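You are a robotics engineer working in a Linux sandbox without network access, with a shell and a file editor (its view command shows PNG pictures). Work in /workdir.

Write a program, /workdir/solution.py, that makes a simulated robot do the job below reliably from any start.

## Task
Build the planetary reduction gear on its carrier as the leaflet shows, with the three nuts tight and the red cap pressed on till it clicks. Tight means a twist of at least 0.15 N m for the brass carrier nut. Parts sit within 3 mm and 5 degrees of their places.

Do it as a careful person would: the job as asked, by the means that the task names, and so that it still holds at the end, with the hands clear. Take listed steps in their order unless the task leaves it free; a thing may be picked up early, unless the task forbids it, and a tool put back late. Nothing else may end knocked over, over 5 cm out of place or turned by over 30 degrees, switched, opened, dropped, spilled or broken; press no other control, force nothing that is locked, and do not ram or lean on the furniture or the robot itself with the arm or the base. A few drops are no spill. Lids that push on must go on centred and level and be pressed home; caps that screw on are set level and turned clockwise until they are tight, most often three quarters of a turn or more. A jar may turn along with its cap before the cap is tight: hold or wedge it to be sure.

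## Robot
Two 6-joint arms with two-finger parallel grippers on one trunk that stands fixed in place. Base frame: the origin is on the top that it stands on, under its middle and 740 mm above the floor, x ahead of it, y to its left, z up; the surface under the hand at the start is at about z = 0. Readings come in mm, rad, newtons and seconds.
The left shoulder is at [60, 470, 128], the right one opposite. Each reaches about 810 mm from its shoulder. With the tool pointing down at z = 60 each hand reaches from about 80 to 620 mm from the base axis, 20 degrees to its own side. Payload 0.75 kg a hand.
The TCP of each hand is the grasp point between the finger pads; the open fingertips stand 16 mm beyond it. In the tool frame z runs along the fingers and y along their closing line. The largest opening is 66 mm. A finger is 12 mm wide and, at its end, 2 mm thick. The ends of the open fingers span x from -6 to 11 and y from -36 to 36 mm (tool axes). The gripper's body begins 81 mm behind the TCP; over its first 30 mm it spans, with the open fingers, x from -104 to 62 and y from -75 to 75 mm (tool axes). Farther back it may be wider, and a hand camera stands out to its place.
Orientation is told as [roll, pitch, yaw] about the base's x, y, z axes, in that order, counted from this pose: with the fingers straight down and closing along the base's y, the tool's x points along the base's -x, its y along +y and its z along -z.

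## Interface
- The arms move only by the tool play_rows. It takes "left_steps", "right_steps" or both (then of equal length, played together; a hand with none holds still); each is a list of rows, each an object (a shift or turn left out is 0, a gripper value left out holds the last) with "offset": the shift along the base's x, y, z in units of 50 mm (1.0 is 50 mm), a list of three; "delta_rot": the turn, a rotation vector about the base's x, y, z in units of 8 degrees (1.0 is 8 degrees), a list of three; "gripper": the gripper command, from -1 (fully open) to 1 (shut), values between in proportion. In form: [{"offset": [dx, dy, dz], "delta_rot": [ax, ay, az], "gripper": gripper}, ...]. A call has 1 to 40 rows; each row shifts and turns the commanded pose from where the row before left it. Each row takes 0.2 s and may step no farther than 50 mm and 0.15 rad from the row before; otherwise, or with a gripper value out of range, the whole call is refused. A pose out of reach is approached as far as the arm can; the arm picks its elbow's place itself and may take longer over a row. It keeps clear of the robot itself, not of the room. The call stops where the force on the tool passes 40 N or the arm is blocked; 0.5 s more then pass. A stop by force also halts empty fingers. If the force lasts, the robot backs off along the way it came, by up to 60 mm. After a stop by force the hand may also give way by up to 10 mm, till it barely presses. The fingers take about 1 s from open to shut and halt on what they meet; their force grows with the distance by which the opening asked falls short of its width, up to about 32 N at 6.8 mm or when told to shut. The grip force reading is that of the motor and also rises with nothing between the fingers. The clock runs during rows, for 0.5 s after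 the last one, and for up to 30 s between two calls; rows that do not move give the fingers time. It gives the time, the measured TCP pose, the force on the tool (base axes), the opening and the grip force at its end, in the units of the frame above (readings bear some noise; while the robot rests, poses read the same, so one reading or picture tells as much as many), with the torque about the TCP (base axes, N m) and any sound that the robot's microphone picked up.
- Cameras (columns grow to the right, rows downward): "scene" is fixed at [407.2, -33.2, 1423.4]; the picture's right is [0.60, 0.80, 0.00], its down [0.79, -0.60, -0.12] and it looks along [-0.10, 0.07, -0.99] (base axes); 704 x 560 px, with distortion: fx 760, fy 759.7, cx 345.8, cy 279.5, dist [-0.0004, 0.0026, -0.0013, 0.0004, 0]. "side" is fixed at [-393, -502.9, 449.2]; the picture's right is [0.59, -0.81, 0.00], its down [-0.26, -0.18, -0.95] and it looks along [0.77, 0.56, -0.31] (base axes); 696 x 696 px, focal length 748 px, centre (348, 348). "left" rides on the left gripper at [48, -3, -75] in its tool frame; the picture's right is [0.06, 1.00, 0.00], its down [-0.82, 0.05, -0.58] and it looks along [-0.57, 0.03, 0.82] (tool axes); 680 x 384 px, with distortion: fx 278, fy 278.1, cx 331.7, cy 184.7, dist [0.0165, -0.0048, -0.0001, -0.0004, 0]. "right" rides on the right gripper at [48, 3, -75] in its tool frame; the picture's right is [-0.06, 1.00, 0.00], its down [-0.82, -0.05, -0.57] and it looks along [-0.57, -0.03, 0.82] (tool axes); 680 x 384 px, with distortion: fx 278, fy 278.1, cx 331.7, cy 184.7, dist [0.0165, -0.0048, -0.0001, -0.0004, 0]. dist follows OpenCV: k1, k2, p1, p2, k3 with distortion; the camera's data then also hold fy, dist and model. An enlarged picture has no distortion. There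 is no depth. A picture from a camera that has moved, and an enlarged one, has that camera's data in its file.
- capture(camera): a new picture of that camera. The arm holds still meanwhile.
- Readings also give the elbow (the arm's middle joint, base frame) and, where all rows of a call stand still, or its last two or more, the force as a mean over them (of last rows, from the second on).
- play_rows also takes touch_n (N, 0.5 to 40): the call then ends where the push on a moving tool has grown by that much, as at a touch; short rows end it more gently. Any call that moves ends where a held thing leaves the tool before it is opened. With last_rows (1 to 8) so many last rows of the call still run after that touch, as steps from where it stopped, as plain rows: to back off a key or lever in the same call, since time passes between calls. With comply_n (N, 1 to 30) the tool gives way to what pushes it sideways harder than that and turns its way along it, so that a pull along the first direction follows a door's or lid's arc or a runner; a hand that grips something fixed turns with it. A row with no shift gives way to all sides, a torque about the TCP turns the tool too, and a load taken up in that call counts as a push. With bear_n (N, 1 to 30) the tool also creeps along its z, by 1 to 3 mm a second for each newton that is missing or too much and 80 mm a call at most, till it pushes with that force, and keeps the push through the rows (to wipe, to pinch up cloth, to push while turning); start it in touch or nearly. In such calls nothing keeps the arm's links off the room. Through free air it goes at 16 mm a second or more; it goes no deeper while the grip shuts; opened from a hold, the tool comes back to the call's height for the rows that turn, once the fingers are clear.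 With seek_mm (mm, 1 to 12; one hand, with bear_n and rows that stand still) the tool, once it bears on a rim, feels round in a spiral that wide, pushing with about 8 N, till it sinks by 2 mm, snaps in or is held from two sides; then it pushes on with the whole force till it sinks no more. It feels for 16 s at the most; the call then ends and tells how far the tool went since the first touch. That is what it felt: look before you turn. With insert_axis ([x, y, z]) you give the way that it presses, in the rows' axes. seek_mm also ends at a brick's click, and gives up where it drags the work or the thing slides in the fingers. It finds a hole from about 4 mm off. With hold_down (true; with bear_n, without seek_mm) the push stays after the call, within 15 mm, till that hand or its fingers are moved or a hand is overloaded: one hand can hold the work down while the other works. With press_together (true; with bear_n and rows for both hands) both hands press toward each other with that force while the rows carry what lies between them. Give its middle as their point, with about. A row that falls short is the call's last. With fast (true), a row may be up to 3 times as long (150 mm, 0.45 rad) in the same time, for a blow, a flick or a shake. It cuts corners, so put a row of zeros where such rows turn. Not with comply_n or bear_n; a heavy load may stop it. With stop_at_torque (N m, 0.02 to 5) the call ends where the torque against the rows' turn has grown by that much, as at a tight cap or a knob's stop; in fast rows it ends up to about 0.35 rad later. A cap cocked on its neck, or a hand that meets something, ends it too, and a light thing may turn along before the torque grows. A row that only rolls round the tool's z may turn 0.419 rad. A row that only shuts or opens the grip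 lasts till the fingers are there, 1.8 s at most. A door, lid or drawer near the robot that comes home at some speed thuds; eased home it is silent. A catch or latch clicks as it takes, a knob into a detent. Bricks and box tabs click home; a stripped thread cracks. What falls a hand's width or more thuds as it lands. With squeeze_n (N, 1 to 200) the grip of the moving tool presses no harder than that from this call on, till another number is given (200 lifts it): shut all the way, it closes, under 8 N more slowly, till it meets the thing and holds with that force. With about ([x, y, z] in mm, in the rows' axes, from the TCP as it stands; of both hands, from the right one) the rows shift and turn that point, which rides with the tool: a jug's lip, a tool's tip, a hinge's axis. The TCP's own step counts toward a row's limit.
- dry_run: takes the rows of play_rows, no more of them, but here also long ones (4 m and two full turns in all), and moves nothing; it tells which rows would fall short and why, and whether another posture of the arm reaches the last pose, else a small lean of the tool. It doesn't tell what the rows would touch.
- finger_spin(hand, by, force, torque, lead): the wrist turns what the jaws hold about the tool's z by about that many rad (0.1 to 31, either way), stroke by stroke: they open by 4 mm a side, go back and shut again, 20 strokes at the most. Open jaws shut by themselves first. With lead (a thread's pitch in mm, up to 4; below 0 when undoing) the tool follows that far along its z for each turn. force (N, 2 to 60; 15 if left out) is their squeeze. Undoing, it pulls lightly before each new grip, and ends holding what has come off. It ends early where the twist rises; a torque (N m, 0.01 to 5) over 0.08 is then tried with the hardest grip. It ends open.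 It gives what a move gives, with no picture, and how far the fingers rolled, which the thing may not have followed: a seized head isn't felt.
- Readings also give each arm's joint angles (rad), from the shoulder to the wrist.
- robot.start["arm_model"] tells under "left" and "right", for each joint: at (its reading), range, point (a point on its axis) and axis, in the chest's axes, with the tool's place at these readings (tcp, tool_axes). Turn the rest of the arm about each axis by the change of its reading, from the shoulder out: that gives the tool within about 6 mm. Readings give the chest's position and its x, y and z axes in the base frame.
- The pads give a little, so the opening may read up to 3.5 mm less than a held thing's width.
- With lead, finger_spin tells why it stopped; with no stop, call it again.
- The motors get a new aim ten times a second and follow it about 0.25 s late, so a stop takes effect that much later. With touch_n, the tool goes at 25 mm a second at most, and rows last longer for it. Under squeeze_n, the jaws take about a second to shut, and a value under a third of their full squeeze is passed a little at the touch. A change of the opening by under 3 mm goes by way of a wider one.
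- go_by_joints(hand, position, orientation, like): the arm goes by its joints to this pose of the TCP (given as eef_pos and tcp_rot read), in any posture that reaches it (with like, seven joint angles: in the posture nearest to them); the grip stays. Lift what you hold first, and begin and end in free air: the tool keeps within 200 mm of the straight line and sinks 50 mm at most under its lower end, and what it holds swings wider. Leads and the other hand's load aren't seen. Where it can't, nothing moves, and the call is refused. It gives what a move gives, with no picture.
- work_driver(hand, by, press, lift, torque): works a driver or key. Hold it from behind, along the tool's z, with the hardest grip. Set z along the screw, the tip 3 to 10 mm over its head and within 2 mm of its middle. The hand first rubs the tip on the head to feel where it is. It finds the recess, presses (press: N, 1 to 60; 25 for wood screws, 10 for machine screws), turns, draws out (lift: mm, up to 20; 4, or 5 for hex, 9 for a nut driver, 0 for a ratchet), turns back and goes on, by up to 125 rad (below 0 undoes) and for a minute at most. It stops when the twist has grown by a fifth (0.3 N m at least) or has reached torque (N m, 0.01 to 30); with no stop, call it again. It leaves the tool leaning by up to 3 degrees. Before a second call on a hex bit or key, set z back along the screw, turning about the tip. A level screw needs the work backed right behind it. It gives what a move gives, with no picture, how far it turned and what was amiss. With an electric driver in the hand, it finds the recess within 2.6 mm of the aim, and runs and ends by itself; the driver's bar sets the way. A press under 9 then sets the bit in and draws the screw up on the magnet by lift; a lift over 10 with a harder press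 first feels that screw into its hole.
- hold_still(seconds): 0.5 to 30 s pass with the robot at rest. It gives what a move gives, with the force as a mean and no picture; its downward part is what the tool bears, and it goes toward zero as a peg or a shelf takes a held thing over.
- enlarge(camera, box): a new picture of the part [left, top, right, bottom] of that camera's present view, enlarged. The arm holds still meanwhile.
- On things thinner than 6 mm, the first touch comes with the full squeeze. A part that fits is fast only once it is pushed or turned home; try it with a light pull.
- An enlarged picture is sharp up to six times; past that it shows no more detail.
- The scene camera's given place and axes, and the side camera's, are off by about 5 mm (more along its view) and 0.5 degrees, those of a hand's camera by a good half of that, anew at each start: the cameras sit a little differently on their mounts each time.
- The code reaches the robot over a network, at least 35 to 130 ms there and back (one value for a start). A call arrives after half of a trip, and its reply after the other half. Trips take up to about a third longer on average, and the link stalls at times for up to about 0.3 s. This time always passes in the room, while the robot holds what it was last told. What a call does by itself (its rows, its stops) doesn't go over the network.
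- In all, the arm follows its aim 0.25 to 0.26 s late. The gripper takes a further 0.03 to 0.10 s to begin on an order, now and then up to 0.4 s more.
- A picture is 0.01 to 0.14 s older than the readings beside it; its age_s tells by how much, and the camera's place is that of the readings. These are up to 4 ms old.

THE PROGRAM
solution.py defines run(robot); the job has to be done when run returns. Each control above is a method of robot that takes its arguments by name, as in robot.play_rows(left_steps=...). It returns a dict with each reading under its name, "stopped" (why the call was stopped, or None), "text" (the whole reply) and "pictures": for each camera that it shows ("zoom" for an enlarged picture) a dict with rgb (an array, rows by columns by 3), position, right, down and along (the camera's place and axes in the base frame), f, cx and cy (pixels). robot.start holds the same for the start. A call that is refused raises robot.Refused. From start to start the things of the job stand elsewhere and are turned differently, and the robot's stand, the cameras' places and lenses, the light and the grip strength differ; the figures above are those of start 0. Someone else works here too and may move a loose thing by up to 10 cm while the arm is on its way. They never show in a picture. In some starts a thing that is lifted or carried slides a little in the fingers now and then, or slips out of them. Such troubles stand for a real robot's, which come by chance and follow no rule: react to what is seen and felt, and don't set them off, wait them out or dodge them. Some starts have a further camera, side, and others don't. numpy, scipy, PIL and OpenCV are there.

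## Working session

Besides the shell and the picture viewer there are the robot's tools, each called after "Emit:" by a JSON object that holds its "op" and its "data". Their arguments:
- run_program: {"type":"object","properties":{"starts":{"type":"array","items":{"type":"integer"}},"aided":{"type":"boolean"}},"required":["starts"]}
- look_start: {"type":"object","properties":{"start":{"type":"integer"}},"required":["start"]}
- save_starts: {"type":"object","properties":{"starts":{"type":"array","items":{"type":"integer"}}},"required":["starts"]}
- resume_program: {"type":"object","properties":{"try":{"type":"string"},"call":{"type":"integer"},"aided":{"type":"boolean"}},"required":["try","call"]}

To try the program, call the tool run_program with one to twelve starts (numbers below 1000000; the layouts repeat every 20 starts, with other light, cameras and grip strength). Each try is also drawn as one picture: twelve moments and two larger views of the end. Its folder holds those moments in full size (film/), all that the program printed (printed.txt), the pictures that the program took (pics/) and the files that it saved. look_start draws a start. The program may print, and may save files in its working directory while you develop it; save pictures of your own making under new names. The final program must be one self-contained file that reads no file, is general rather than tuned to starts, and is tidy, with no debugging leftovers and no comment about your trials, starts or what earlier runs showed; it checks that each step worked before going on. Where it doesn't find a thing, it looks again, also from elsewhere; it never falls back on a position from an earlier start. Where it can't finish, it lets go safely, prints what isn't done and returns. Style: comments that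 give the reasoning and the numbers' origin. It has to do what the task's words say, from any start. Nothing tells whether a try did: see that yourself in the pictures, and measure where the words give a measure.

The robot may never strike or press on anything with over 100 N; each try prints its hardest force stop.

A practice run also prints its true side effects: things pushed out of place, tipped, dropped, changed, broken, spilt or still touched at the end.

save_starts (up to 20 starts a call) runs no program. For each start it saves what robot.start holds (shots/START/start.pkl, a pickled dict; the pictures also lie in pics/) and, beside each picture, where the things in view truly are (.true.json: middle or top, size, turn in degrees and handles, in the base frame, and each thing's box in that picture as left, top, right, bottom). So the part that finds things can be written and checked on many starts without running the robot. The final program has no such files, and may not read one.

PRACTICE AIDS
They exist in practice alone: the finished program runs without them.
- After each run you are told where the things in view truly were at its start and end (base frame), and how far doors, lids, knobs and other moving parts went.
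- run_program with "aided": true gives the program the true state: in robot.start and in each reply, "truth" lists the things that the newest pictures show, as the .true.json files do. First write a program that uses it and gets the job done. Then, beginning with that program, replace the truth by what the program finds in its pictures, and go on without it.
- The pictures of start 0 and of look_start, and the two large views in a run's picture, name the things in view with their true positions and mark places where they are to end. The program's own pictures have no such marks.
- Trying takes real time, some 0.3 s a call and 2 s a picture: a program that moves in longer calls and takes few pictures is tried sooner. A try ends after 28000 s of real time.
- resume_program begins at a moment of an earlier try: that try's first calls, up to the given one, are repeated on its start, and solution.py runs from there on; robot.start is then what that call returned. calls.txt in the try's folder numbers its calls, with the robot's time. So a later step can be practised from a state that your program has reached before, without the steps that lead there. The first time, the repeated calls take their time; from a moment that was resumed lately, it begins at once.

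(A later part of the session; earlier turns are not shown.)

```bash
cd /workdir; cat src/e_bench.py src/f_look.py
```

```text
# --------------------------------------------------------------------------------------------
# Room to move: the hand is a cloud of points, everything else is made of rings and boxes
# --------------------------------------------------------------------------------------------

def lattice(xs, ys, zs):
    return np.array([(x, y, z) for x in xs for y in ys for z in zs], float)


def finger_points(opening, heights):
    """Points round both fingers at these heights over their tips. They taper to 10 x 1.5 mm."""
    one = np.vstack([lattice(np.linspace(-1.7 - 0.352 * s, 8.4 + 0.189 * s, 3 if s < 20 else 4),
                             opening / 2 + np.array([0.096 * s, 1.5 + 0.479 * min(s, 55)]), [16 - s]) for s in heights])
    return np.array([one, one * (1, -1, 1)])


# The fingers' rail, the camera, the bracket opposite it and the wrist, each with some mm to spare
BODY = np.vstack([lattice((-34, 0, 30), np.linspace(-82, 82, 9), (-66,)),
                  lattice((40, 54, 68), (-18, 0, 18), (-66, -95)),
                  lattice((-64,), (-36, -12, 12, 36), (-98,)), lattice((-88, -110), (-36, -12, 12, 36), (-104,)),
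                  lattice((-126,), (-36, 0, 36), (-135,)), lattice((-45, 45), (-45, 0, 45), (-140, -200))])


@functools.lru_cache(64)
def hand_points(opening):
    return np.vstack([*finger_points(opening, (0, 3, 7, 12, 18, 25, 33, 43, 55, 68)), BODY])


class Ring:
    def __init__(self, T, inner, outer, z0, z1):
        self.back, self.size = inv(T), (inner, outer, z0, z1)
        self.middle, self.span = apply(T, (0, 0, (z0 + z1) / 2)), math.hypot(outer, (z1 - z0) / 2)
        self.top = T[2, 3] + z1

    def distance(self, points):
        P, (inner, outer, z0, z1) = apply(self.back, points), self.size
        r = np.hypot(P[..., 0], P[..., 1])
        side = np.maximum(r - outer, inner - r) if inner else r - outer
        end = np.maximum(P[..., 2] - z1, z0 - P[..., 2])
        return np.where((side > 0) & (end > 0), np.hypot(side, end), np.maximum(side, end))


class Box:
    def __init__(self, T, low, high):
        self.back, self.low, self.high = inv(T), np.array(low, float), np.array(high, float)
        self.middle, self.span = apply(T, (self.low + self.high) / 2), np.linalg.norm(self.high - self.low) / 2

    def distance(self, points):
        P = apply(self.back, points)
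        return np.maximum(P - self.high, self.low - P).max(-1)


def gaps(solids, points):
    """How near each cloud of points comes to each solid: [solid, cloud]."""
    flat = points.reshape(-1, 3)
    low, high = flat.min(0) - 30, flat.max(0) + 30
    near = [s for s in solids if (s.middle + s.span > low).all() and (s.middle - s.span < high).all()]
    return np.array([s.distance(points).min(-1) for s in near] + [np.full(points.shape[:-2], 30.0)])


class Part:
    def __init__(self, kind, T, seated=False):
        self.kind, self.T, self.seated = kind, T, seated

    @property
    def middle(self):
        return apply(self.T, self.kind.middle)

    def solids(self):
        return [Ring(self.T, *size) for size in self.kind.rings]


class Bench:
    """What stands where. The carrier is fixed to the kit's board, so its pose places the rest."""
    BOARD = np.array([(-85.0, -369.5), (213.0, 369.0)])  # opposite corners in the carrier's axes
    LABEL = np.array([(-80.0, 205.0), (-52.0, 360.0)])   # the same for the label that is stuck on it

    def __init__(self, arms):
        self.arms, self.active, self.carrier = arms, arms[0], None
        self.parts, self.sockets, self.pegs = [], [], []
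        self.lost = []     # kinds of parts that have gone, and from where
        self.spurned = []  # poses of the tool in which something failed

    @property
    def ground(self):
        """The carrier's axes, down on the table."""
        return self.carrier @ pose(-DISC_TOP * Z)

    @property
    def fitter(self):
        """The arm that is nearer to the carrier."""
        return min(self.arms, key=lambda arm: np.linalg.norm(arm.shoulder - self.carrier[:3, 3]))

    def past_edge(self, point, corners=BOARD):
        """How far (mm) a point lies outside the board."""
        p = apply(inv(self.ground), point)[:2]
        return np.r_[corners[0] - p, p - corners[1]].max()

    def over_carrier(self, point, margin=0):
        return np.linalg.norm((point - self.carrier[:3, 3])[:2]) < 66 + margin

    def within(self, point):
        """Whether a part could lie here: round the board, but not behind the leaflet."""
        x, y, _ = apply(inv(self.ground), point)
        return self.past_edge(point) < 250 and not (x > 255 and abs(y) < 215)

    def levels(self, point, margin):
        """The heights of the surfaces within this margin of a point."""
        outside = self.past_edge(point)
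        board = outside < margin and not self.over_carrier(point, -margin)
        found = [0.0] * int(outside > -margin) + [BOARD_TOP] * int(board)
        if self.over_carrier(point, margin):
            rings = self.posts() + [ring for part in self.seated() for ring in part.solids()]
            tops = [ring.top for ring in rings if ring.distance(np.r_[point[:2], ring.top]) < margin]
            for top in sorted(tops + [DISC_TOP]):
                found += [top] * int(not found or top > found[-1] + 3)
        return found

    def enter(self, kind, T, seated=False):
        part = Part(kind, T, seated)
        (self.sockets if kind is SOCKET else self.parts).append(part)
        return part

    def seated(self, *kinds):
        return [part for part in self.parts if part.seated and (part.kind in kinds or not kinds)]

    def missing(self):
        return [kind for kind, count in KIT.items() if sum(p.kind is kind for p in self.parts + self.sockets) < count]

    def posts(self):
        """The carrier's shaft, and its three posts with their studs."""
        return [Ring(self.carrier, 0, 7, 0, 48.4)] + [Ring(self.carrier @ pose(stud), 0, radius, 0, top)
                                                     for stud in STUDS for radius, top in ((7.5, 19.6), (4, 42.4))]

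    def furniture(self):
        """The table, the board and the carrier; the leaflet, which leans back by 30 degrees; the wall."""
        ground = self.ground
        return [Box(np.eye(4), (-500, -1500, -50), (1500, 1500, 0)),
                Box(ground, (*self.BOARD[0], 0), (*self.BOARD[1], BOARD_TOP)),
                Box(ground, (-60, -60, 0), (60, 60, 21.5)), Box(ground, (-69, -42, 0), (69, 42, 19)),
                Box(ground, (-42, -69, 0), (42, 69, 19)), Ring(self.carrier, 0, 65.8, -20, 0), *self.posts(),
                Box(ground @ pose(247 * X, about_y(30 * DEG)), (0, -225, 0), (100, 225, 305)),
                Box(ground, (420, -1500, 0), (1000, 1500, 1000))]

    def solids(self, arm=None, without=None):
        """All that is in the way, but for one part; given an arm, also the other arm's hand."""
        found = [Ring(np.eye(4), 0, 55, 0, 130), Ring(np.eye(4), 0, 25, 0, 500)]  # the pole between the arms
        for other in self.arms:
            base = pose(other.shoulder * (1, 1, 0))
            found += [Ring(base, 0, 106, 0, 8), Ring(base, 0, 70, 0, 150), Ring(base, 0, 95, 150, 430)]
            if arm not in (None, other):
                found.append(Ring(other.tool(), 0, 130, -300, 20))
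        for part in self.parts + self.sockets:
            if part is not without:
                found += part.solids()
        return found + self.pegs + (self.furniture() if self.carrier is not None else [])

    def route(self, arm, goal, opening):
        """Joint readings that rise, cross as low as is safe, and come down to the goal."""
        points = hand_points(max(opening or 0, arm.width))
        if arm.held:
            points = np.vstack([points, apply(arm.hold, arm.held.points)])
        solids, last, routes = self.solids(arm), arm.solve(goal), []
        for height in (58, 78, 100, 125, 160, 210):  # no loose part stands higher than 48 mm
            ends = []
            for T, q in ((arm.tool(), arm.q), (goal, last)):
                rise = height - apply(T, points)[:, 2].min()
                if rise > 1:
                    T = moved(T, rise * Z)
                    for _ in range(30):  # the arm reaches less far higher up
                        if arm.solve(T)[2] < 0.38:
                            T = moved(T, 4 * unit((arm.shoulder - T[:3, 3]) * (1, 1, 0)))
                    q = arm.solve(T)
                ends.append(q)
            across = np.array([apply(arm.tool(ends[0] + share * (ends[1] - ends[0])), points) for share in np.linspace(0, 1, 25)])
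            routes.append((min(gaps(solids, across).min(), across[..., 2].min() - 45), ends))
            if routes[-1][0] > 8:
                break
        room, ends = max(routes, key=lambda route: route[0])
        if room < 8: DEV.note('tight route', room)  #dev
        legs = ((arm.q, ends[0], True, 22), (ends[0], ends[1], False, 32 if arm.held else 46), (ends[1], last, True, 20))
        return [q for leg in legs if np.abs(leg[0] - leg[1]).max() > 1e-4 for q in arm.leg(*leg)] or [last]

    def travel(self, arm, goal, opening=None):
        """Only one arm at a time works over the board."""
        for other in self.arms:
            if other is not arm:
                self.park(other)
        self.active = arm
        arm.follow(self.route(arm, goal, opening), opening=opening)

    def park(self, arm):
        side = np.sign(arm.shoulder[1])
        goal = pose((320, 410 * side, 230), about_z(-0.25 * side) @ DOWN)
        if np.linalg.norm(arm.miss(goal)) > 40:
            self.active = arm
            arm.follow(self.route(arm, goal, None))


# --------------------------------------------------------------------------------------------
# Looking with a hand's camera, and learning from the fingers and the carrier where it truly is
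# --------------------------------------------------------------------------------------------

def look(arm, centre, size):
    """The hand camera's picture, enlarged round centre so that it is size (mm) high."""
    T = arm.tool() @ arm.mount
    lens = arm.robot.start['pictures'][arm.side]
    frame = np.array(lens['rgb'].shape[1::-1], float)
    P = apply(inv(T), centre)
    half = frame / 2 * np.clip(lens['f'] * size * np.linalg.norm(P) / P[2] ** 2 / frame[1], 1 / 6, 0.99)
    middle = np.clip(np.array([lens['cx'], lens['cy']]) + lens['f'] * P[:2] / P[2], half, frame - half)
    reply = arm.robot.enlarge(camera=arm.side, box=[float(v) for v in (*(middle - half), *(middle + half))])
    view = View(next(iter(reply['pictures'].values())), T)
    mask_fingers(view, arm.mount, arm.width)
    DEV.view(view, arm)  #dev
    return view


def mask_fingers(view, mount, opening):
    root = lattice((-25, 24), (opening / 2 + 14, opening / 2 + 130), (-40, -52))
    for points in (*finger_points(opening, (0, 55, 75)), root, root * (1, -1, 1)):
        view.ignore(view.silhouette(apply(inv(mount), points), int(view.f / 200) + 2))


def sighting_pose(arm, target, distance, R):
    """The tool's pose in which the camera has target this far off, 18 degrees from the tool's z:
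    the fingertips begin at 27."""
    return pose(target - R @ (arm.mount[:3, 3] + distance * about_y(-18 * DEG) @ Z), R)


def vantage(bench, arm, target, distance, yaws):
    """A clear pose from which the camera looks down on target; None if there is none."""
    across = np.cross(unit((target - arm.shoulder) * (1, 1, 0)), Z)
    solids, points, choices = bench.solids(), hand_points(WIDEST), []
    for yaw in yaws:
        for lean in np.arange(-5, 6) * 0.15:
            T = sighting_pose(arm, target, distance, turn(lean * across) @ about_z(yaw) @ DOWN)
            slant = math.acos(unit((T @ arm.mount)[:3, 3] - target)[2])
            cost = arm.strain(T) + 3 * abs(slant - 0.3) + 0.2 * abs(arm.solve(T)[5] - arm.q[5])
            if np.isfinite(cost) and gaps(solids, apply(T, points)).min() > 15:
                choices.append((cost, T))
    return min(choices, key=lambda choice: choice[0])[1] if choices else None


def shifted(view, T, pixels):
    return moved(T, np.r_[pixels * T[2, 3] / view.f, 0])


def find_fingers(arm):
    """Their tips' edges, as a Fit of the tool's pose."""
    shape = Shape()
    for side in (-1, 1):
        y = arm.width / 2 - 0.12
        outer, near, far = np.array([(8.4, y + 1.49, 16), (8.34, y, 16), (-1.68, y, 16)]) * (1, side, 1)
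        shape.line(outer, near, 3).line(near, far, 14)
        shape.line(outer, outer + 25 * np.array([0.189, 0.479 * side, -1]), 30)
        shape.line(far, far + 25 * np.array([-0.352, 0.096 * side, -1]), 30)
    view = look(arm, apply(arm.tool(), TIP), 0.56 * arm.width + 22)
    view.blind[:] = 0
    T = inv(arm.mount)
    _, shift = view.slide(shape, T, view.f * 0.07, 1 + int(view.f / 500))
    return view.fit(shape, shifted(view, T, shift), spread(4, 0.01), 6)


def find_carrier(view, guess, reach):
    tries, loose = [], spread(10, 0.1)
    yaws, heights = ((0, -0.06, 0.06, -0.12, 0.12), (0, -15, 15)) if reach > 20 else ((0,), (0,))
    for yaw in yaws:
        for height in heights:
            T = inv(view.T) @ guess @ pose(height * Z, about_z(yaw))
            score, shift = view.slide(CARRIER, T, reach * view.f / T[2, 3], 3, 160)
            tries.append((score, shifted(view, T, shift)))
    tries.sort(key=lambda found: -found[0])
    best = max((view.fit(CARRIER, T, loose, 8) for _, T in tries[:4]), key=lambda fit: fit.score)
    return view.fit(CARRIER, best.T, loose, 3)


def calibrate(arms, sightings, carrier):
    """Least squares over both arms' errors and the carrier's pose, which is level at a known height.

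    A sighting is (arm, its joints, a Fit of the carrier), or (arm, None, a Fit of its fingers).
    """
    prior = np.r_[[0.05] * 6, [0.002] * 3, [2.5] * 3, [0.005] * 3]  # how large the errors may be
    for round_ in range(6):
        level = pose((*carrier[:2, 3], DISC_TOP), about_z(heading(carrier[:, 0])))
        x = np.r_[arms[0].errors, arms[1].errors, step_between(level, carrier)]
        A = np.diag(1 / np.r_[prior, prior, 100, 100, 0.1, 0.0003, 0.0003, 0.3] ** 2)
        b = -A @ x
        for arm, q, fit in sightings:
            H, first = np.zeros((6, 36)), 15 * arms.index(arm)
            seen = arm.mount @ fit.T
            H[:, first + 9:first + 15] = carried(fit.T)
            noise = fit.covariance + spread(0.1, 0.0003)
            if q is None:
                miss = step_between(np.eye(4), seen)
            else:
                joints = carried(seen) @ arm.rates(arm.true_angles(q))
                H[:, first:first + 6] = joints
                H[:, first + 6:first + 9] = (joints * arm.weights(q))[:, [1, 2, 4]]
                H[:, 30:] = -np.eye(6)
                noise = noise + spread(0.15, 0.001, seen)
                miss = step_between(carrier, arm.tool(q) @ seen)
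            weight = np.linalg.inv(noise)
            if round_ > 2:  # a sighting that disagrees with the rest counts for less
                weight /= 1 + miss @ weight @ miss / 30
            A += H.T @ weight @ H
            b -= H.T @ weight @ miss
        change = np.linalg.solve(A, b)
        arms[0].errors, arms[1].errors = x[:15] + change[:15], x[15:30] + change[15:30]
        carrier = nudged(carrier, change[30:])
    return carrier


# Views of the carrier that differ enough to tell the joints' errors apart:
# distance, and the tool's yaw, pitch and roll from facing it. The right arm has to lean to see it.
STANCES = {'left': [(330, 0, -0.12, 0), (220, -1.2, 0.1, 0), (260, -2.2, -0.1, 0), (280, -0.3, -0.15, -0.45),
                    (300, 0, -0.35, 0), (280, 0.3, -0.15, 0.45), (230, 1.2, 0.1, 0), (200, 0, 0, 0)],
           'right': [(360, 0, -0.25, 0), (400, -0.5, -0.6, 0.2), (330, -0.8, -0.3, 0.4), (280, 0, -0.35, 0),
                     (420, 0.3, -0.6, 0), (330, 0.8, -0.3, -0.4), (230, 0, -0.3, 0)]}


def get_bearings(bench):
    """Finds the carrier and takes out the errors of some degrees in the arms' readings."""
    sightings = []
    carrier = pose((280, 100, DISC_TOP))
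    for arm in bench.arms[::-1]:
        side = np.sign(arm.shoulder[1])
        for pitch in (0.5, 0.2, 0.7):  # other backgrounds, should the fingers not stand out
            arm.move(pose((320, 410 * side, 250), about_z(-0.4 * side) @ about_y(pitch) @ DOWN), 45, False)
            for opening in (20, WIDEST):
                arm.grip(opening)
                fit = find_fingers(arm)
                DEV.note('fingers', arm.side, fit.score)  #dev
                if fit.score > 0.45:
                    sightings.append((arm, None, fit))
                    calibrate(bench.arms, sightings, carrier)
            if sum(seer is arm for seer, _, _ in sightings) >= 2:
                break

    def sight(arm, guess, stance, reach):
        distance, yaw, pitch, roll = stance
        R = about_z(heading(guess[:3, 3] - arm.shoulder) + yaw) @ turn(roll * X) @ about_y(pitch) @ DOWN
        T = sighting_pose(arm, guess[:3, 3], distance, R)
        if not np.isfinite(arm.strain(T)):
            return False
        arm.move(T, 45, False)
        view = look(arm, guess[:3, 3], 150 + 2 * reach)
        fit = find_carrier(view, guess, reach)
        DEV.note('carrier', arm.side, fit.score, step_between(guess, view.T @ fit.T) * (1, 1, 1, 57, 57, 57))  #dev
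        if fit.score > 0.35:
            sightings.append((arm, arm.q.copy(), fit))
            bench.carrier = calibrate(bench.arms, sightings, guess)
        return fit.score > 0.35

    left = bench.arms[0]
    places = [moved(carrier, (x, y, 0)) for y in (0, 130, -130, 260) for x in (0, 120)]
    if not any(sight(left, place, STANCES['left'][0], 80) for place in places):
        raise Trouble('the carrier was not found')
    for arm, other in (bench.arms, bench.arms[::-1]):
        bench.park(other)
        seen = int(arm is left)
        for stance in STANCES[arm.side][seen:]:
            seen += sight(arm, bench.carrier, stance, 15 if seen else 70)
        if seen < 3:
            raise Trouble(f'the {arm.side} camera could not make out the carrier')
    DEV.note('errors', *(arm.errors[:6] / DEG for arm in bench.arms), bench.carrier[:3, 3], heading(bench.carrier[:, 0]) / DEG)  #dev
```

```bash
cd /workdir; cat src/g_find.py
```

```text
# --------------------------------------------------------------------------------------------
# Finding loose parts: each way in which each kind can rest is tried against the picture
# --------------------------------------------------------------------------------------------

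class Sighting:
    """A Fit of a kind, in the base frame."""

    def __init__(self, kind, view, fit):
        self.kind, self.view, self.T, self.score, self.share = kind, view, view.T @ fit.T, fit.score, fit.share
        self.middle = apply(self.T, kind.middle)
        self.quality = (fit.score + fit.weakest) / 2
        # Clutter matches a quarter of any outline by chance; the rest counts by its length (mm).
        self.worth = (self.quality - 0.25) * math.sqrt(fit.length / view.scale(self.middle))


def resting_doubt(kind, T, shift, height, tilt, yaw):
    """The covariance of a part at T that can slide and turn on what it lies on."""
    return spread((shift, shift, height), (tilt, tilt, yaw), inv(pose(apply(T, kind.middle))) @ T)


def lying(kind, bearing):
    """The turn of a part that lies on its side with its top this way, and its middle's height."""
    R = about_z(bearing) @ about_y(np.pi / 2)
    return (R @ about_y(0.09) @ about_z(30 * DEG), 10.4) if kind is NUT else (R, kind.radius)  # on flange and flat


def rests(bench, kind, point, odd):
    """The kind's poses over a point: upright, or if odd lying, leaning and upside down."""
    outside, levels = bench.past_edge(point), bench.levels(point, 16)
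    ways = []  # the turn, and the height of the middle
    if kind in PEGGED:  # off its peg is odd for these
        ways += [(np.eye(3), level + kind.height / 2) for level in (levels if odd else [PEG_TOP] * int(outside < 0))]
    elif not odd:
        ways += [(np.eye(3), level + kind.height / 2) for level in levels]
    if odd and kind in (PIN, CAGE, NUT, CAP):
        count = 24 if kind is NUT else 16 if kind in (PIN, CAP) else 10
        for k in range(count):
            R, height = lying(kind, k / count * np.pi * (1 if kind.reversible else 2))
            ways += [(R, level + height) for level in levels]
        if not kind.reversible:
            ways += [(DOWN, level + kind.height / 2) for level in levels]
    elif odd and -kind.radius < outside < kind.radius + 15:
        for k in range(8):  # with its lower rim on the table and its underside on the board's edge
            out = bench.ground[:3, :3] @ polar(1, k * 45 * DEG)
            if bench.past_edge(point + 10 * out) - bench.past_edge(point - 10 * out) > 12:
                for foot in (1.85, 1.35, 1.05, 0.88):  # from that rim to the edge, in radii
                    tilt = math.asin(min(BOARD_TOP / (foot * kind.radius), 0.75))
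                    height = kind.radius * math.sin(tilt) + kind.height / 2 * math.cos(tilt)
                    ways.append((turn(tilt * np.cross(Z, out)), height))
    return [pose(np.r_[point[:2], height] - R @ kind.middle, R) for R, height in ways]


def slid(view, kind, T, reach):
    """The best place for a part within reach (mm) of T at the same height, and its score."""
    middle = apply(T, kind.middle)
    scale = view.scale(middle)
    score, shift = view.slide(kind.shape, inv(view.T) @ T, reach * scale, 2 + int(scale > 3.5))
    return score, moved(T, view.place(view.pixel(middle) + shift, middle[2]) - middle)


def spins(kind, T, always=False):
    """T turned about its axis, in steps over one tooth or side."""
    count = {COVER: 24, NUT: 5}.get(kind, 4) if kind.turns and (always or abs(T[2, 2]) > 0.3) else 1
    return [T @ pose(R=about_z(2 * np.pi * (k - count // 2) / count / max(kind.turns, 1))) for k in range(count)]


def fitted(view, kind, T):
    """Fits a loose part that has been placed to a few pixels."""
    T = max((slid(view, kind, spun, 2.5) for spun in spins(kind, T)), key=lambda found: found[0])[1]
    upright = abs(T[2, 2]) > 0.995
    tilt = 0.01 if upright else 0.04 if abs(T[2, 2]) < 0.2 else 0.15
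    doubt = resting_doubt(kind, T, 3, 1.0 if upright else 1.5, tilt, 0.15)
    return Sighting(kind, view, view.fit(kind.shape, inv(view.T) @ T, doubt, 4))


def redness(view, point):
    """How far red outweighs green round a point: about 0.3 for wood and brass, over 1 for the cap."""
    u, v = np.clip(view.pixel(point), 0, view.size - 1).astype(int)
    half = int(6 * view.scale(point))
    patch = view.rgb[max(v - half, 0):v + half + 1, max(u - half, 0):u + half + 1].reshape(-1, 3) + 3.0
    return float(np.median(np.log(patch[:, 0] / patch[:, 1])))


def plausible(bench, sighting):
    """Whether it has the right colour, and rests on something without being sunk in it."""
    kind, points = sighting.kind, apply(sighting.T, sighting.kind.points)
    if (kind is CAP) != (redness(sighting.view, sighting.middle) > 0.75) or gaps(bench.furniture(), points).min() < -3.5:
        return False
    if kind.radius > 12 and sighting.T[:3, 2] @ unit(sighting.view.T[:3, 3] - sighting.middle) < 0.4:
        return False  # a disc seen edge on would match any straight line
    lowest = points[:, 2].argmin()
    levels = bench.levels(sighting.middle, 4) + bench.levels(points[lowest], 4) * int(0.3 < sighting.T[2, 2] < 0.995)
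    levels += [PEG_TOP] * int(kind in PEGGED)
    return np.abs(np.array(levels) - points[lowest, 2]).min() < 4


def candidates(bench, view, kind, points, reach, odd):
    """Sightings of a kind within reach of the points."""
    tries, found = [], []
    for point in points:
        scored = sorted((slid(view, kind, T, reach) for T in rests(bench, kind, point, odd)), key=lambda t: -t[0])
        tries += [(score, T) for score, T in scored[:4] if score > 0.28]
    for _, T in sorted(tries, key=lambda t: -t[0]):
        if sum(np.linalg.norm(s.middle - apply(T, kind.middle)) < 14 for s in found) < 4:
            found.append(fitted(view, kind, T))
    return [s for s in found if s.share > (0.3 if kind.radius > 40 else 0.7) and plausible(bench, s)]


def rivals(kind):
    """The other kinds that a part could be taken for."""
    return [other for other in KIT if other is not kind and (other.radius > 40) == (kind.radius > 40)]


def identify(bench, view, kinds, point, reach=12, expected=None):
    """The best account of what a close picture shows near a point; None if there is no good one."""
    found = [s for kind in kinds for odd in (False, True) for s in candidates(bench, view, kind, [point], reach, odd)]
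    found = [s for s in found if not overlaps(bench, s)]
    if expected is not None:
        found.append(fitted(view, kinds[0], slid(view, kinds[0], expected, reach)[1]))
    found.sort(key=lambda s: -s.worth)
    DEV.found(view, 'identify', found)  #dev
    return found[0] if found and found[0].quality > (0.36 if found[0].kind is PIN else 0.45) else None


def cover_up(view, kind, T):
    """Keeps the edges of a part that is accounted for out of further searches."""
    C = inv(view.T) @ T
    if apply(C, kind.points)[:, 2].min() > 20:
        mask = view.silhouette(apply(C, kind.points), 3)
        if kind is ANNULUS:
            gap = [view.silhouette(apply(C, circle(53, z))) for z in (0, 19)]
            mask &= ~(gap[0] & gap[1])
        view.ignore(mask)


def cover_known(bench, view, over_carrier=False):
    """over_carrier: a part may have fallen on the carrier's disc, so that isn't covered."""
    for part in bench.parts + bench.sockets:
        cover_up(view, part.kind, part.T)
    posts = [at + lattice((-7, 7), (-7, 7), (DISC_TOP, 90)) for at in [np.zeros(3)] + STUDS]
    foot = [np.vstack([circle(66, 27), circle(66, DISC_TOP)]), lattice((-69, 69), (-69, 69), (12, 21))]
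    leaflet = apply(pose(250 * X, about_y(30 * DEG)), lattice((0,), (-222, 222), (0, 60)))
    for points in posts + [leaflet] + foot * int(not over_carrier):
        P = apply(inv(view.T) @ bench.ground, points)
        if P[:, 2].min() > 20:
            view.ignore(view.silhouette(P, 2))
    (x0, y0), (x1, y1) = bench.BOARD
    corners = apply(bench.ground, [(x0, y0, 0), (x1, y0, 0), (x1, y1, 0), (x0, y1, 0)])
    margin = int(2.5 * view.scale(view.place(view.size / 2, 0)))
    for k in range(4):
        for height in (0, BOARD_TOP):
            view.ignore_line(corners[[k - 1, k]] + height * Z, margin)


def unrest(view, point):
    """For each pixel, how far (mm) it is from a patch with edges of most directions."""
    scale = view.scale(point)
    window = (2 * int(13 * scale) + 1,) * 2
    amounts = np.sort([cv2.blur(np.float32(layer > 0.35), window) for layer in view.direction_maps(2)], axis=0)
    return cv2.distanceTransform((amounts[2] < 0.012 / scale).astype(np.uint8), cv2.DIST_L2, 3) / scale


def proposals(bench, view, kinds, odd):
    """What a wide picture seems to show besides the known things."""
    middle, found = view.place(view.size / 2, 15), []
    calm = unrest(view, middle)
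    for kind in kinds:
        step = 40 if kind.radius > 40 else 24
        axis = np.arange(-260, 261, step)
        grid = middle + lattice(axis, axis, (0,))
        uv = view.pixel(grid)
        u, v = np.clip(uv, 0, view.size - 1).astype(int).T
        near = (np.abs(uv - np.c_[u, v]) < step).all(1) & (calm[v, u] < step / 2 + kind.radius * (kind is ANNULUS))
        found += candidates(bench, view, kind, [p for p in grid[near] if bench.within(p)], 0.6 * step, odd)
    edges = view.direction_maps(2).max(0) > 0.35
    for s in found:  # print and folded cloth have edges all round what seems a part; real ones stand free
        P, scale = apply(inv(view.T) @ s.T, s.kind.points), view.scale(s.middle)
        s.worth -= 4 * edges[view.silhouette(P, int(10 * scale)) & ~view.silhouette(P, int(3 * scale))].mean()
    return [s for s in found if s.quality > 0.2]


def overlaps(bench, sighting):
    """Whether a known thing stands there. A small part may lie within the annulus."""
    for part in bench.parts + bench.sockets:
        apart = np.linalg.norm((part.middle - sighting.middle)[:2])
        small, large = sorted((part.kind, sighting.kind), key=lambda kind: kind.radius)
        inside = large is ANNULUS and small is not ANNULUS and apart < 56 - 0.7 * small.radius
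        if not inside and apart < large.radius + 0.6 * small.radius:
            return True
    return False


def go_and_look(bench, point, distance, size, yaws=(0, 2.9, -2.9)):
    """A picture of a point from above, by the nearer arm that can; None if neither can."""
    for arm in sorted(bench.arms, key=lambda arm: np.linalg.norm(point - arm.shoulder)):
        T = vantage(bench, arm, point, distance, yaws)
        if T is not None:
            bench.travel(arm, T, WIDEST)
            return look(arm, point, size)
    return None


def take_stock(bench, points, yaws=(0, 2.9, -2.9), over_carrier=False, close_looks=14):
    """Looks down on the points and enters the parts that were missing."""
    views = [view for view in (go_and_look(bench, point, 280, 185, yaws) for point in points) if view]
    for view in views:
        cover_known(bench, view, over_carrier)

    def enter(sighting):
        bench.enter(sighting.kind, sighting.T)
        DEV.found(sighting.view, 'enter', [sighting])  #dev
        for view in views:
            cover_up(view, sighting.kind, sighting.T)

    # Large parts go first, as their teeth and holes pass for small ones; then what is plain to see.
    for large in (True, False):
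        kinds = [kind for kind in bench.missing() if (kind.radius > 40) == large]
        for s in sorted((s for view in views for s in proposals(bench, view, kinds, False)), key=lambda s: -s.worth):
            if s.quality > 0.62 and s.kind in bench.missing() and not overlaps(bench, s):
                enter(s)
    # What is left is faint, or lies oddly. The likeliest places get a close look.
    kinds, tried = [kind for kind in bench.missing() if kind is not SOCKET], []
    found = [s for view in views for odd in (False, True) for s in proposals(bench, view, kinds, odd)] if kinds else []
    for s in sorted(found, key=lambda s: -s.worth):
        if len(tried) < close_looks and s.kind in bench.missing() and not overlaps(bench, s) \
                and all(np.linalg.norm((s.middle - point)[:2]) > 18 for point in tried):
            tried.append(s.middle)
            DEV.found(s.view, 'doubtful', [s])  #dev
            view = go_and_look(bench, s.middle, 150 + s.kind.radius, 50 + 1.5 * s.kind.radius)
            if view:
                cover_known(bench, view, over_carrier)
                seen = identify(bench, view, [s.kind] + rivals(s.kind), s.middle)
                if seen and seen.kind in bench.missing():
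                    enter(seen)


def tiles(bench, shift=(0, 0), margin=0):
    """Points whose pictures overlap and cover the board with 70 mm round it, row by row."""
    points = []
    for row, y in enumerate(np.array([-105, -315] + [-500] * margin + [105, 315] + [500] * margin) + shift[1]):
        xs = np.arange(-105 - 100 * margin, 300 if abs(y) > 200 else 200, 100) + shift[0]
        points += [apply(bench.ground, (x, y, 15)) for x in (xs[::-1] if row % 2 else xs)]
    return points


def search(bench, kind, near=None):
    """Looks for a missing part: round where it was, then everywhere, then from other sides."""
    rounds = [(tiles(bench), (0, 2.9, -2.9), False), (tiles(bench, (50, 0), 1), (1.0, -1.0, 2.1, -2.1), True)]
    if near is not None:
        near = np.r_[near[:2], 15]
        rounds.insert(0, ([near - 55 * X, near + 55 * X], (0, 2.9, -2.9), bench.over_carrier(near, 40)))
    for points, yaws, over_carrier in rounds:
        if kind not in bench.missing():
            return
        take_stock(bench, points, yaws, over_carrier)
```

```bash
cd /workdir; cat src/h_plan.py
```

```text
# --------------------------------------------------------------------------------------------
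# Planning: which hand takes a part and how, and whether it has to be set down on the way
# --------------------------------------------------------------------------------------------

class Seat:
    """A part's place on the carrier, and the heights above it at which the part may catch.

    guide: the kind that it slides over, which has some play of its own.
    floor: how high over the disc the fingertips stop; a flat ring slides the rest by itself."""

    def __init__(self, kind, at, height, catches, guide=None, floor=0.7):
        self.kind, self.at, self.height, self.catches = kind, np.array(at, float), height, catches
        self.guide, self.floor = guide, DISC_TOP + floor

    def phase(self, bench):
        """The turn that the part must have on the carrier; None if any will do."""
        def meshed(gear):
            T = inv(bench.carrier) @ gear.T
            if gear.kind is SUN:  # a tooth of one faces a gap of the other
                line = heading(self.at)
                return line + np.pi + np.pi / 16 - (heading(T[:, 0]) - line) * 20 / 16
            line = heading(T[:, 3])
            return line + np.pi / 52 + (heading(T[:, 0]) - line - np.pi) * 16 / 52

        if self.kind in (PLANET, ANNULUS):
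            phases = np.array([meshed(gear) for gear in bench.seated(SUN if self.kind is PLANET else PLANET)])
            return float(np.angle(np.exp(1j * self.kind.turns * phases).sum())) / self.kind.turns
        return 0.0 if self.kind is COVER else None

    def poses(self, bench):
        at, phase = self.at, self.phase(bench)
        for guide in bench.seated(self.guide) if self.guide else []:
            offset = (apply(inv(bench.carrier), guide.middle) - self.at) * (1, 1, 0)
            if np.linalg.norm(offset) < 3:
                at = self.at + 0.7 * offset  # it is measured to a third of its play
        count = 72 if phase is None else self.kind.turns
        return [bench.carrier @ pose(at + self.height * Z, about_z((phase or 0) + 2 * np.pi * k / count)) for k in range(count)]


THREAD_START = 36.0  # the height at which a nut that is put on its stud comes to rest
LEAFLET = [*(Seat(PIN, at, -10, (10,)) for at in PINS),
           Seat(THRUST, (0, 0, 0), 0.5, (48,), floor=6),  # the pins and studs crowd the fingers
           *(Seat(WASHER, at, 0.5, (25.5,), PIN) for at in PINS),
           *(Seat(CAGE, at, 3.5, (22.5,), PIN) for at in PINS),
           Seat(SUN, (0, 0, 0), 3.5, (45,)),
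           *(Seat(PLANET, at, 3.5, (22.5, 16), CAGE) for at in PINS),
           Seat(ANNULUS, (0, 0, 0), 0.5, (19,)),
           Seat(COVER, (0, 0, 0), 19.8, (22.4, 17.7, 6)),
           *(Seat(NUT, at, THREAD_START, (6.4,)) for at in STUDS),
           Seat(CAP, (0, 0, 0), 40, (8,))]


def cheapest(options, dear):
    """The least total and its option. Each option begins with a first part of its cost; the rest
    is dear to work out, so that is done only while the option can still win."""
    best = (np.inf, None)
    for option in sorted(options, key=lambda option: option[0]):
        if option[0] >= best[0]:
            break
        total = option[0] + dear(*option[1:])
        if total < best[0]:
            best = (total, option[1:])
    return best


def effort(bench, arm, G):
    """A cost for a stretched arm, a tilted tool, and a pose like one that has failed."""
    cost = arm.strain(G) + math.acos(min(-G[2, 2], 1.0)) ** 2
    for step in (step_between(G, failed) for failed in bench.spurned):
        cost += 3 * math.exp(-step[:3] @ step[:3] / 40 ** 2 - step[3:] @ step[3:] / 0.5 ** 2)
    return cost


def crowding(solids, G, opening):
    """A cost for what stands close to the hand. Fingertips may just brush the surface below."""
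    room = gaps(solids, apply(G, hand_points(opening)))
    return np.inf if room.min() < -1.4 else float(2 * np.exp(-room / 2.5).sum())


def upward(G):
    """The steepest way off a part that keeps it midway between the fingers."""
    return unit(Z - G[2, 1] * G[:3, 1])


def raised(G, height):
    """G moved upward till the open hand is above this height."""
    return moved(G, max(height - apply(G, hand_points(WIDEST))[:, 2].min(), 0) * Z)


def lookout(bench, part, G):
    """Where the hand stands for a last look at a part that it is to take at G."""
    clear = DISC_TOP + 54 if bench.over_carrier(G[:3, 3], 25) else 54
    return raised(G @ pose(-15 * Z), max(clear, apply(part.T, part.kind.points)[:, 2].max() + 20))


def slant_of(hold):
    """The angle (rad) between the fingers and a part in them: 0 if they come from its top."""
    return np.pi / 2 if abs(hold[1, 2]) > 0.7 else math.atan2(hold[0, 2], -hold[2, 2])


@functools.cache
def grips(kind, steep):
    """Poses of the tool in a part's axes. If the part lies, its y has to be level."""
    if not steep:
        spins_ = (0, np.pi)
    elif kind in (PLANET, NUT):  # on two pairs of teeth, or on two flats
        spins_ = (np.arange(kind.turns) + 0.5 * (kind is PLANET)) * 2 * np.pi / kind.turns
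    else:
        spins_ = np.arange(24) * 15 * DEG
    found = []
    for slant in np.arange(-20, 20) * 9 * DEG:
        across = abs(math.sin(slant))  # a slanted fingertip hangs one corner lower
        # A nut is held on the axis that the wrist turns about, the annulus by its rim.
        point = TIP * Z if kind is NUT and not slant else TIP - 1.5 * across * Z - 61 * Y * (kind is ANNULUS)
        for R in (about_z(spin) @ about_y(slant) @ DOWN for spin in spins_):
            found.append(pose((kind.hold_height + 3 * across) * Z - R @ point, R))
    for R in (np.array([way * Y, way * Z, X]).T for way in (-1, 1) if not steep):  # by its two ends
        found.append(pose(kind.middle + (kind.radius - 1.5) * X - R @ TIP, R))
    return np.array(found)


def grasps(part):
    """Poses of the tool on a part, no more than 56 degrees from upright, and the holds that they give."""
    kind, T = part.kind, part.T
    steep = bool(abs(T[2, 2]) > 0.6)
    if not (kind.turns and steep):
        T = pose(T[:3, 3], about_z(heading(T[:, 2])) @ about_y(math.acos(np.clip(T[2, 2], -1, 1))))
    ends = [T] + [T @ pose(kind.height * Z, DOWN)] * int(kind.reversible and T[2, 2] < 0.6)
    found = [(G, inv(G) @ end) for end in ends for G in end @ grips(kind, steep) if G[2, 2] < -0.55]
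    most = max(kind.slant, 0.5 * (kind.radius < 12)) + 0.01 if T[2, 2] > 0.6 else np.inf
    return [(G, hold) for G, hold in found if abs(slant_of(hold)) < most]


def best_grasp(bench, parts, arms, bias, onward=lambda arm, hold: 0):
    """The cost, and (part, arm, tool's pose, hold, opening). bias and onward add to the cost."""
    solids, options = {part: bench.solids(without=part) for part in parts}, []
    for part in parts:
        for G, hold in grasps(part):
            for arm in arms if np.isfinite(bias(G, hold)) else []:
                cost, width = effort(bench, arm, G) + bias(G, hold), part.kind.span(hold)
                options += [(cost, part, arm, G, hold, width + 14), (cost + 0.7, part, arm, G, hold, width + 8)]

    def dear(part, arm, G, hold, opening):
        cost = crowding(solids[part], G, opening) + 0.3 * arm.strain(lookout(bench, part, G))
        return cost + onward(arm, hold) if np.isfinite(cost) else cost

    return cheapest(options, dear)


def clear_spots(bench, arm, kind):
    """Some flat, free places that this arm reaches, and the arm that fits the parts too; with a cost."""
    def reach(other, point):
        return other.strain(pose(point + 30 * Z, about_z(heading(point - other.shoulder)) @ DOWN))

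    solids, spots = bench.solids(), []
    radius = max(kind.radius + 10, 36)
    probe = np.vstack([circle(r, 6) for r in np.arange(radius, 0, -12)])
    for point in bench.carrier[:3, 3] * (1, 1, 0) + lattice(np.arange(-200, 181, 20), np.arange(-220, 241, 20), (0,)):
        levels = bench.levels(point, kind.radius + 12)
        if len(levels) == 1 and np.linalg.norm(point) > 150:  # the hand turns clear of the pole
            point = point + levels[0] * Z
            spots.append((reach(arm, point) + reach(bench.fitter, point), point))
    chosen = []
    for cost, point in sorted(spots, key=lambda spot: spot[0]):
        if np.isfinite(cost) and len(chosen) < 6 and all(np.linalg.norm(point - other) > 55 for _, other in chosen) \
                and not bench.over_carrier(point, 60) and gaps(solids, point + probe).min() > 4:
            chosen.append((reach(bench.fitter, point), point))
    return chosen


def placing(kind, T, hold, floor):
    """The tool's pose that has a part at T, and how far above it the fingertips have to stay."""
    G = T @ inv(hold)
    return G, max(floor - apply(G, finger_points(kind.span(hold), (0,)))[..., 2].min(), 0)


def best_put(bench, arm, seat, hold, spots, fit=True):
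    """The cost, and (the part's next pose, the height of the surface there; None in its seat)."""
    kind, solids, options = seat.kind, bench.solids(), []
    slant = slant_of(hold)

    def distant(other):  # the longer the arm's stretch, the less exact it is
        return 3 * (np.linalg.norm(bench.carrier[:3, 3] - other.shoulder) / 600) ** 2

    def offer(cost, T, level):
        G, lift = placing(kind, T, hold, seat.floor if level is None else level + 0.5)
        if kind is NUT and level is None:  # the wrist needs room for the first turn
            cost += 0.5 * (arm.solve(G)[5] + 2.2) ** 2 * (arm.solve(G)[5] > -2.2)
        options.append((cost + effort(bench, arm, G), T, level, moved(G, lift * Z)))

    if fit and abs(slant) < kind.slant + 0.1:
        for T in seat.poses(bench):
            offer(distant(arm) + 4 * slant ** 2, T, None)
    for quarters in range(-2, 3):  # upright, or part of the way there
        pitch = slant - quarters * np.pi / 2
        if abs(pitch) < 1.0 and (quarters == 0 or kind.radius < 12):
            for yaw in np.arange(12) * 30 * DEG:
                R = about_z(yaw) @ about_y(pitch) @ DOWN @ hold[:3, :3]
                R = align(R[:, 2], unit(R[:, 2] * ((1, 1, 0) if quarters % 2 else Z))) @ R
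                base = -(R @ kind.middle) * (1, 1, 0) - (kind.points @ R[2]).min() * Z
                for cost, spot in spots:
                    offer(2.5 + cost + distant(bench.fitter) + 5 * abs(quarters), pose(spot + base, R), spot[2])

    def dear(T, level, G):
        cost = crowding(solids, G, kind.span(hold) + 6) + 0.3 * arm.strain(raised(G, 54 if level is not None else DISC_TOP + 54))
        if T[2, 2] < 0.6 and np.isfinite(cost):  # it must be possible to turn it further from there
            limit = math.acos(max(T[2, 2], -1)) - 0.5
            further = best_grasp(bench, [Part(kind, T)], bench.arms, lambda _, new: 0 if abs(slant_of(new)) < limit else np.inf)
            cost += min(max(further[0] - 1, 0), 9)
        return cost

    cost, best = cheapest(options, dear)
    return cost, best and best[:2]


def plan(bench, seat):
    """The grasp that brings one of the loose parts to the seat most easily."""
    spots = {arm: clear_spots(bench, arm, seat.kind) for arm in bench.arms}
    known = {}

    def quarters(_, hold):  # the least that the rest can cost
        return 5 * math.ceil((abs(slant_of(hold)) - 1.0) / (np.pi / 2))

    def onward(arm, hold):
        key = arm, round(slant_of(hold), 2), seat.kind.span(hold)
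        if key not in known:
            known[key] = best_put(bench, arm, seat, hold, spots[arm])[0] - quarters(None, hold)
        return known[key]

    parts = [part for part in bench.parts if part.kind is seat.kind and not part.seated]
    cost, grasp = best_grasp(bench, parts, bench.arms, quarters, onward)
    if grasp is None:
        raise Trouble(f'no hand can get at the {seat.kind.name}' if parts else f'no {seat.kind.name} is to be found')
    DEV.note('plan', seat.kind.name, cost, grasp[0].middle, grasp[1].side)  #dev
    return grasp[:4]
```

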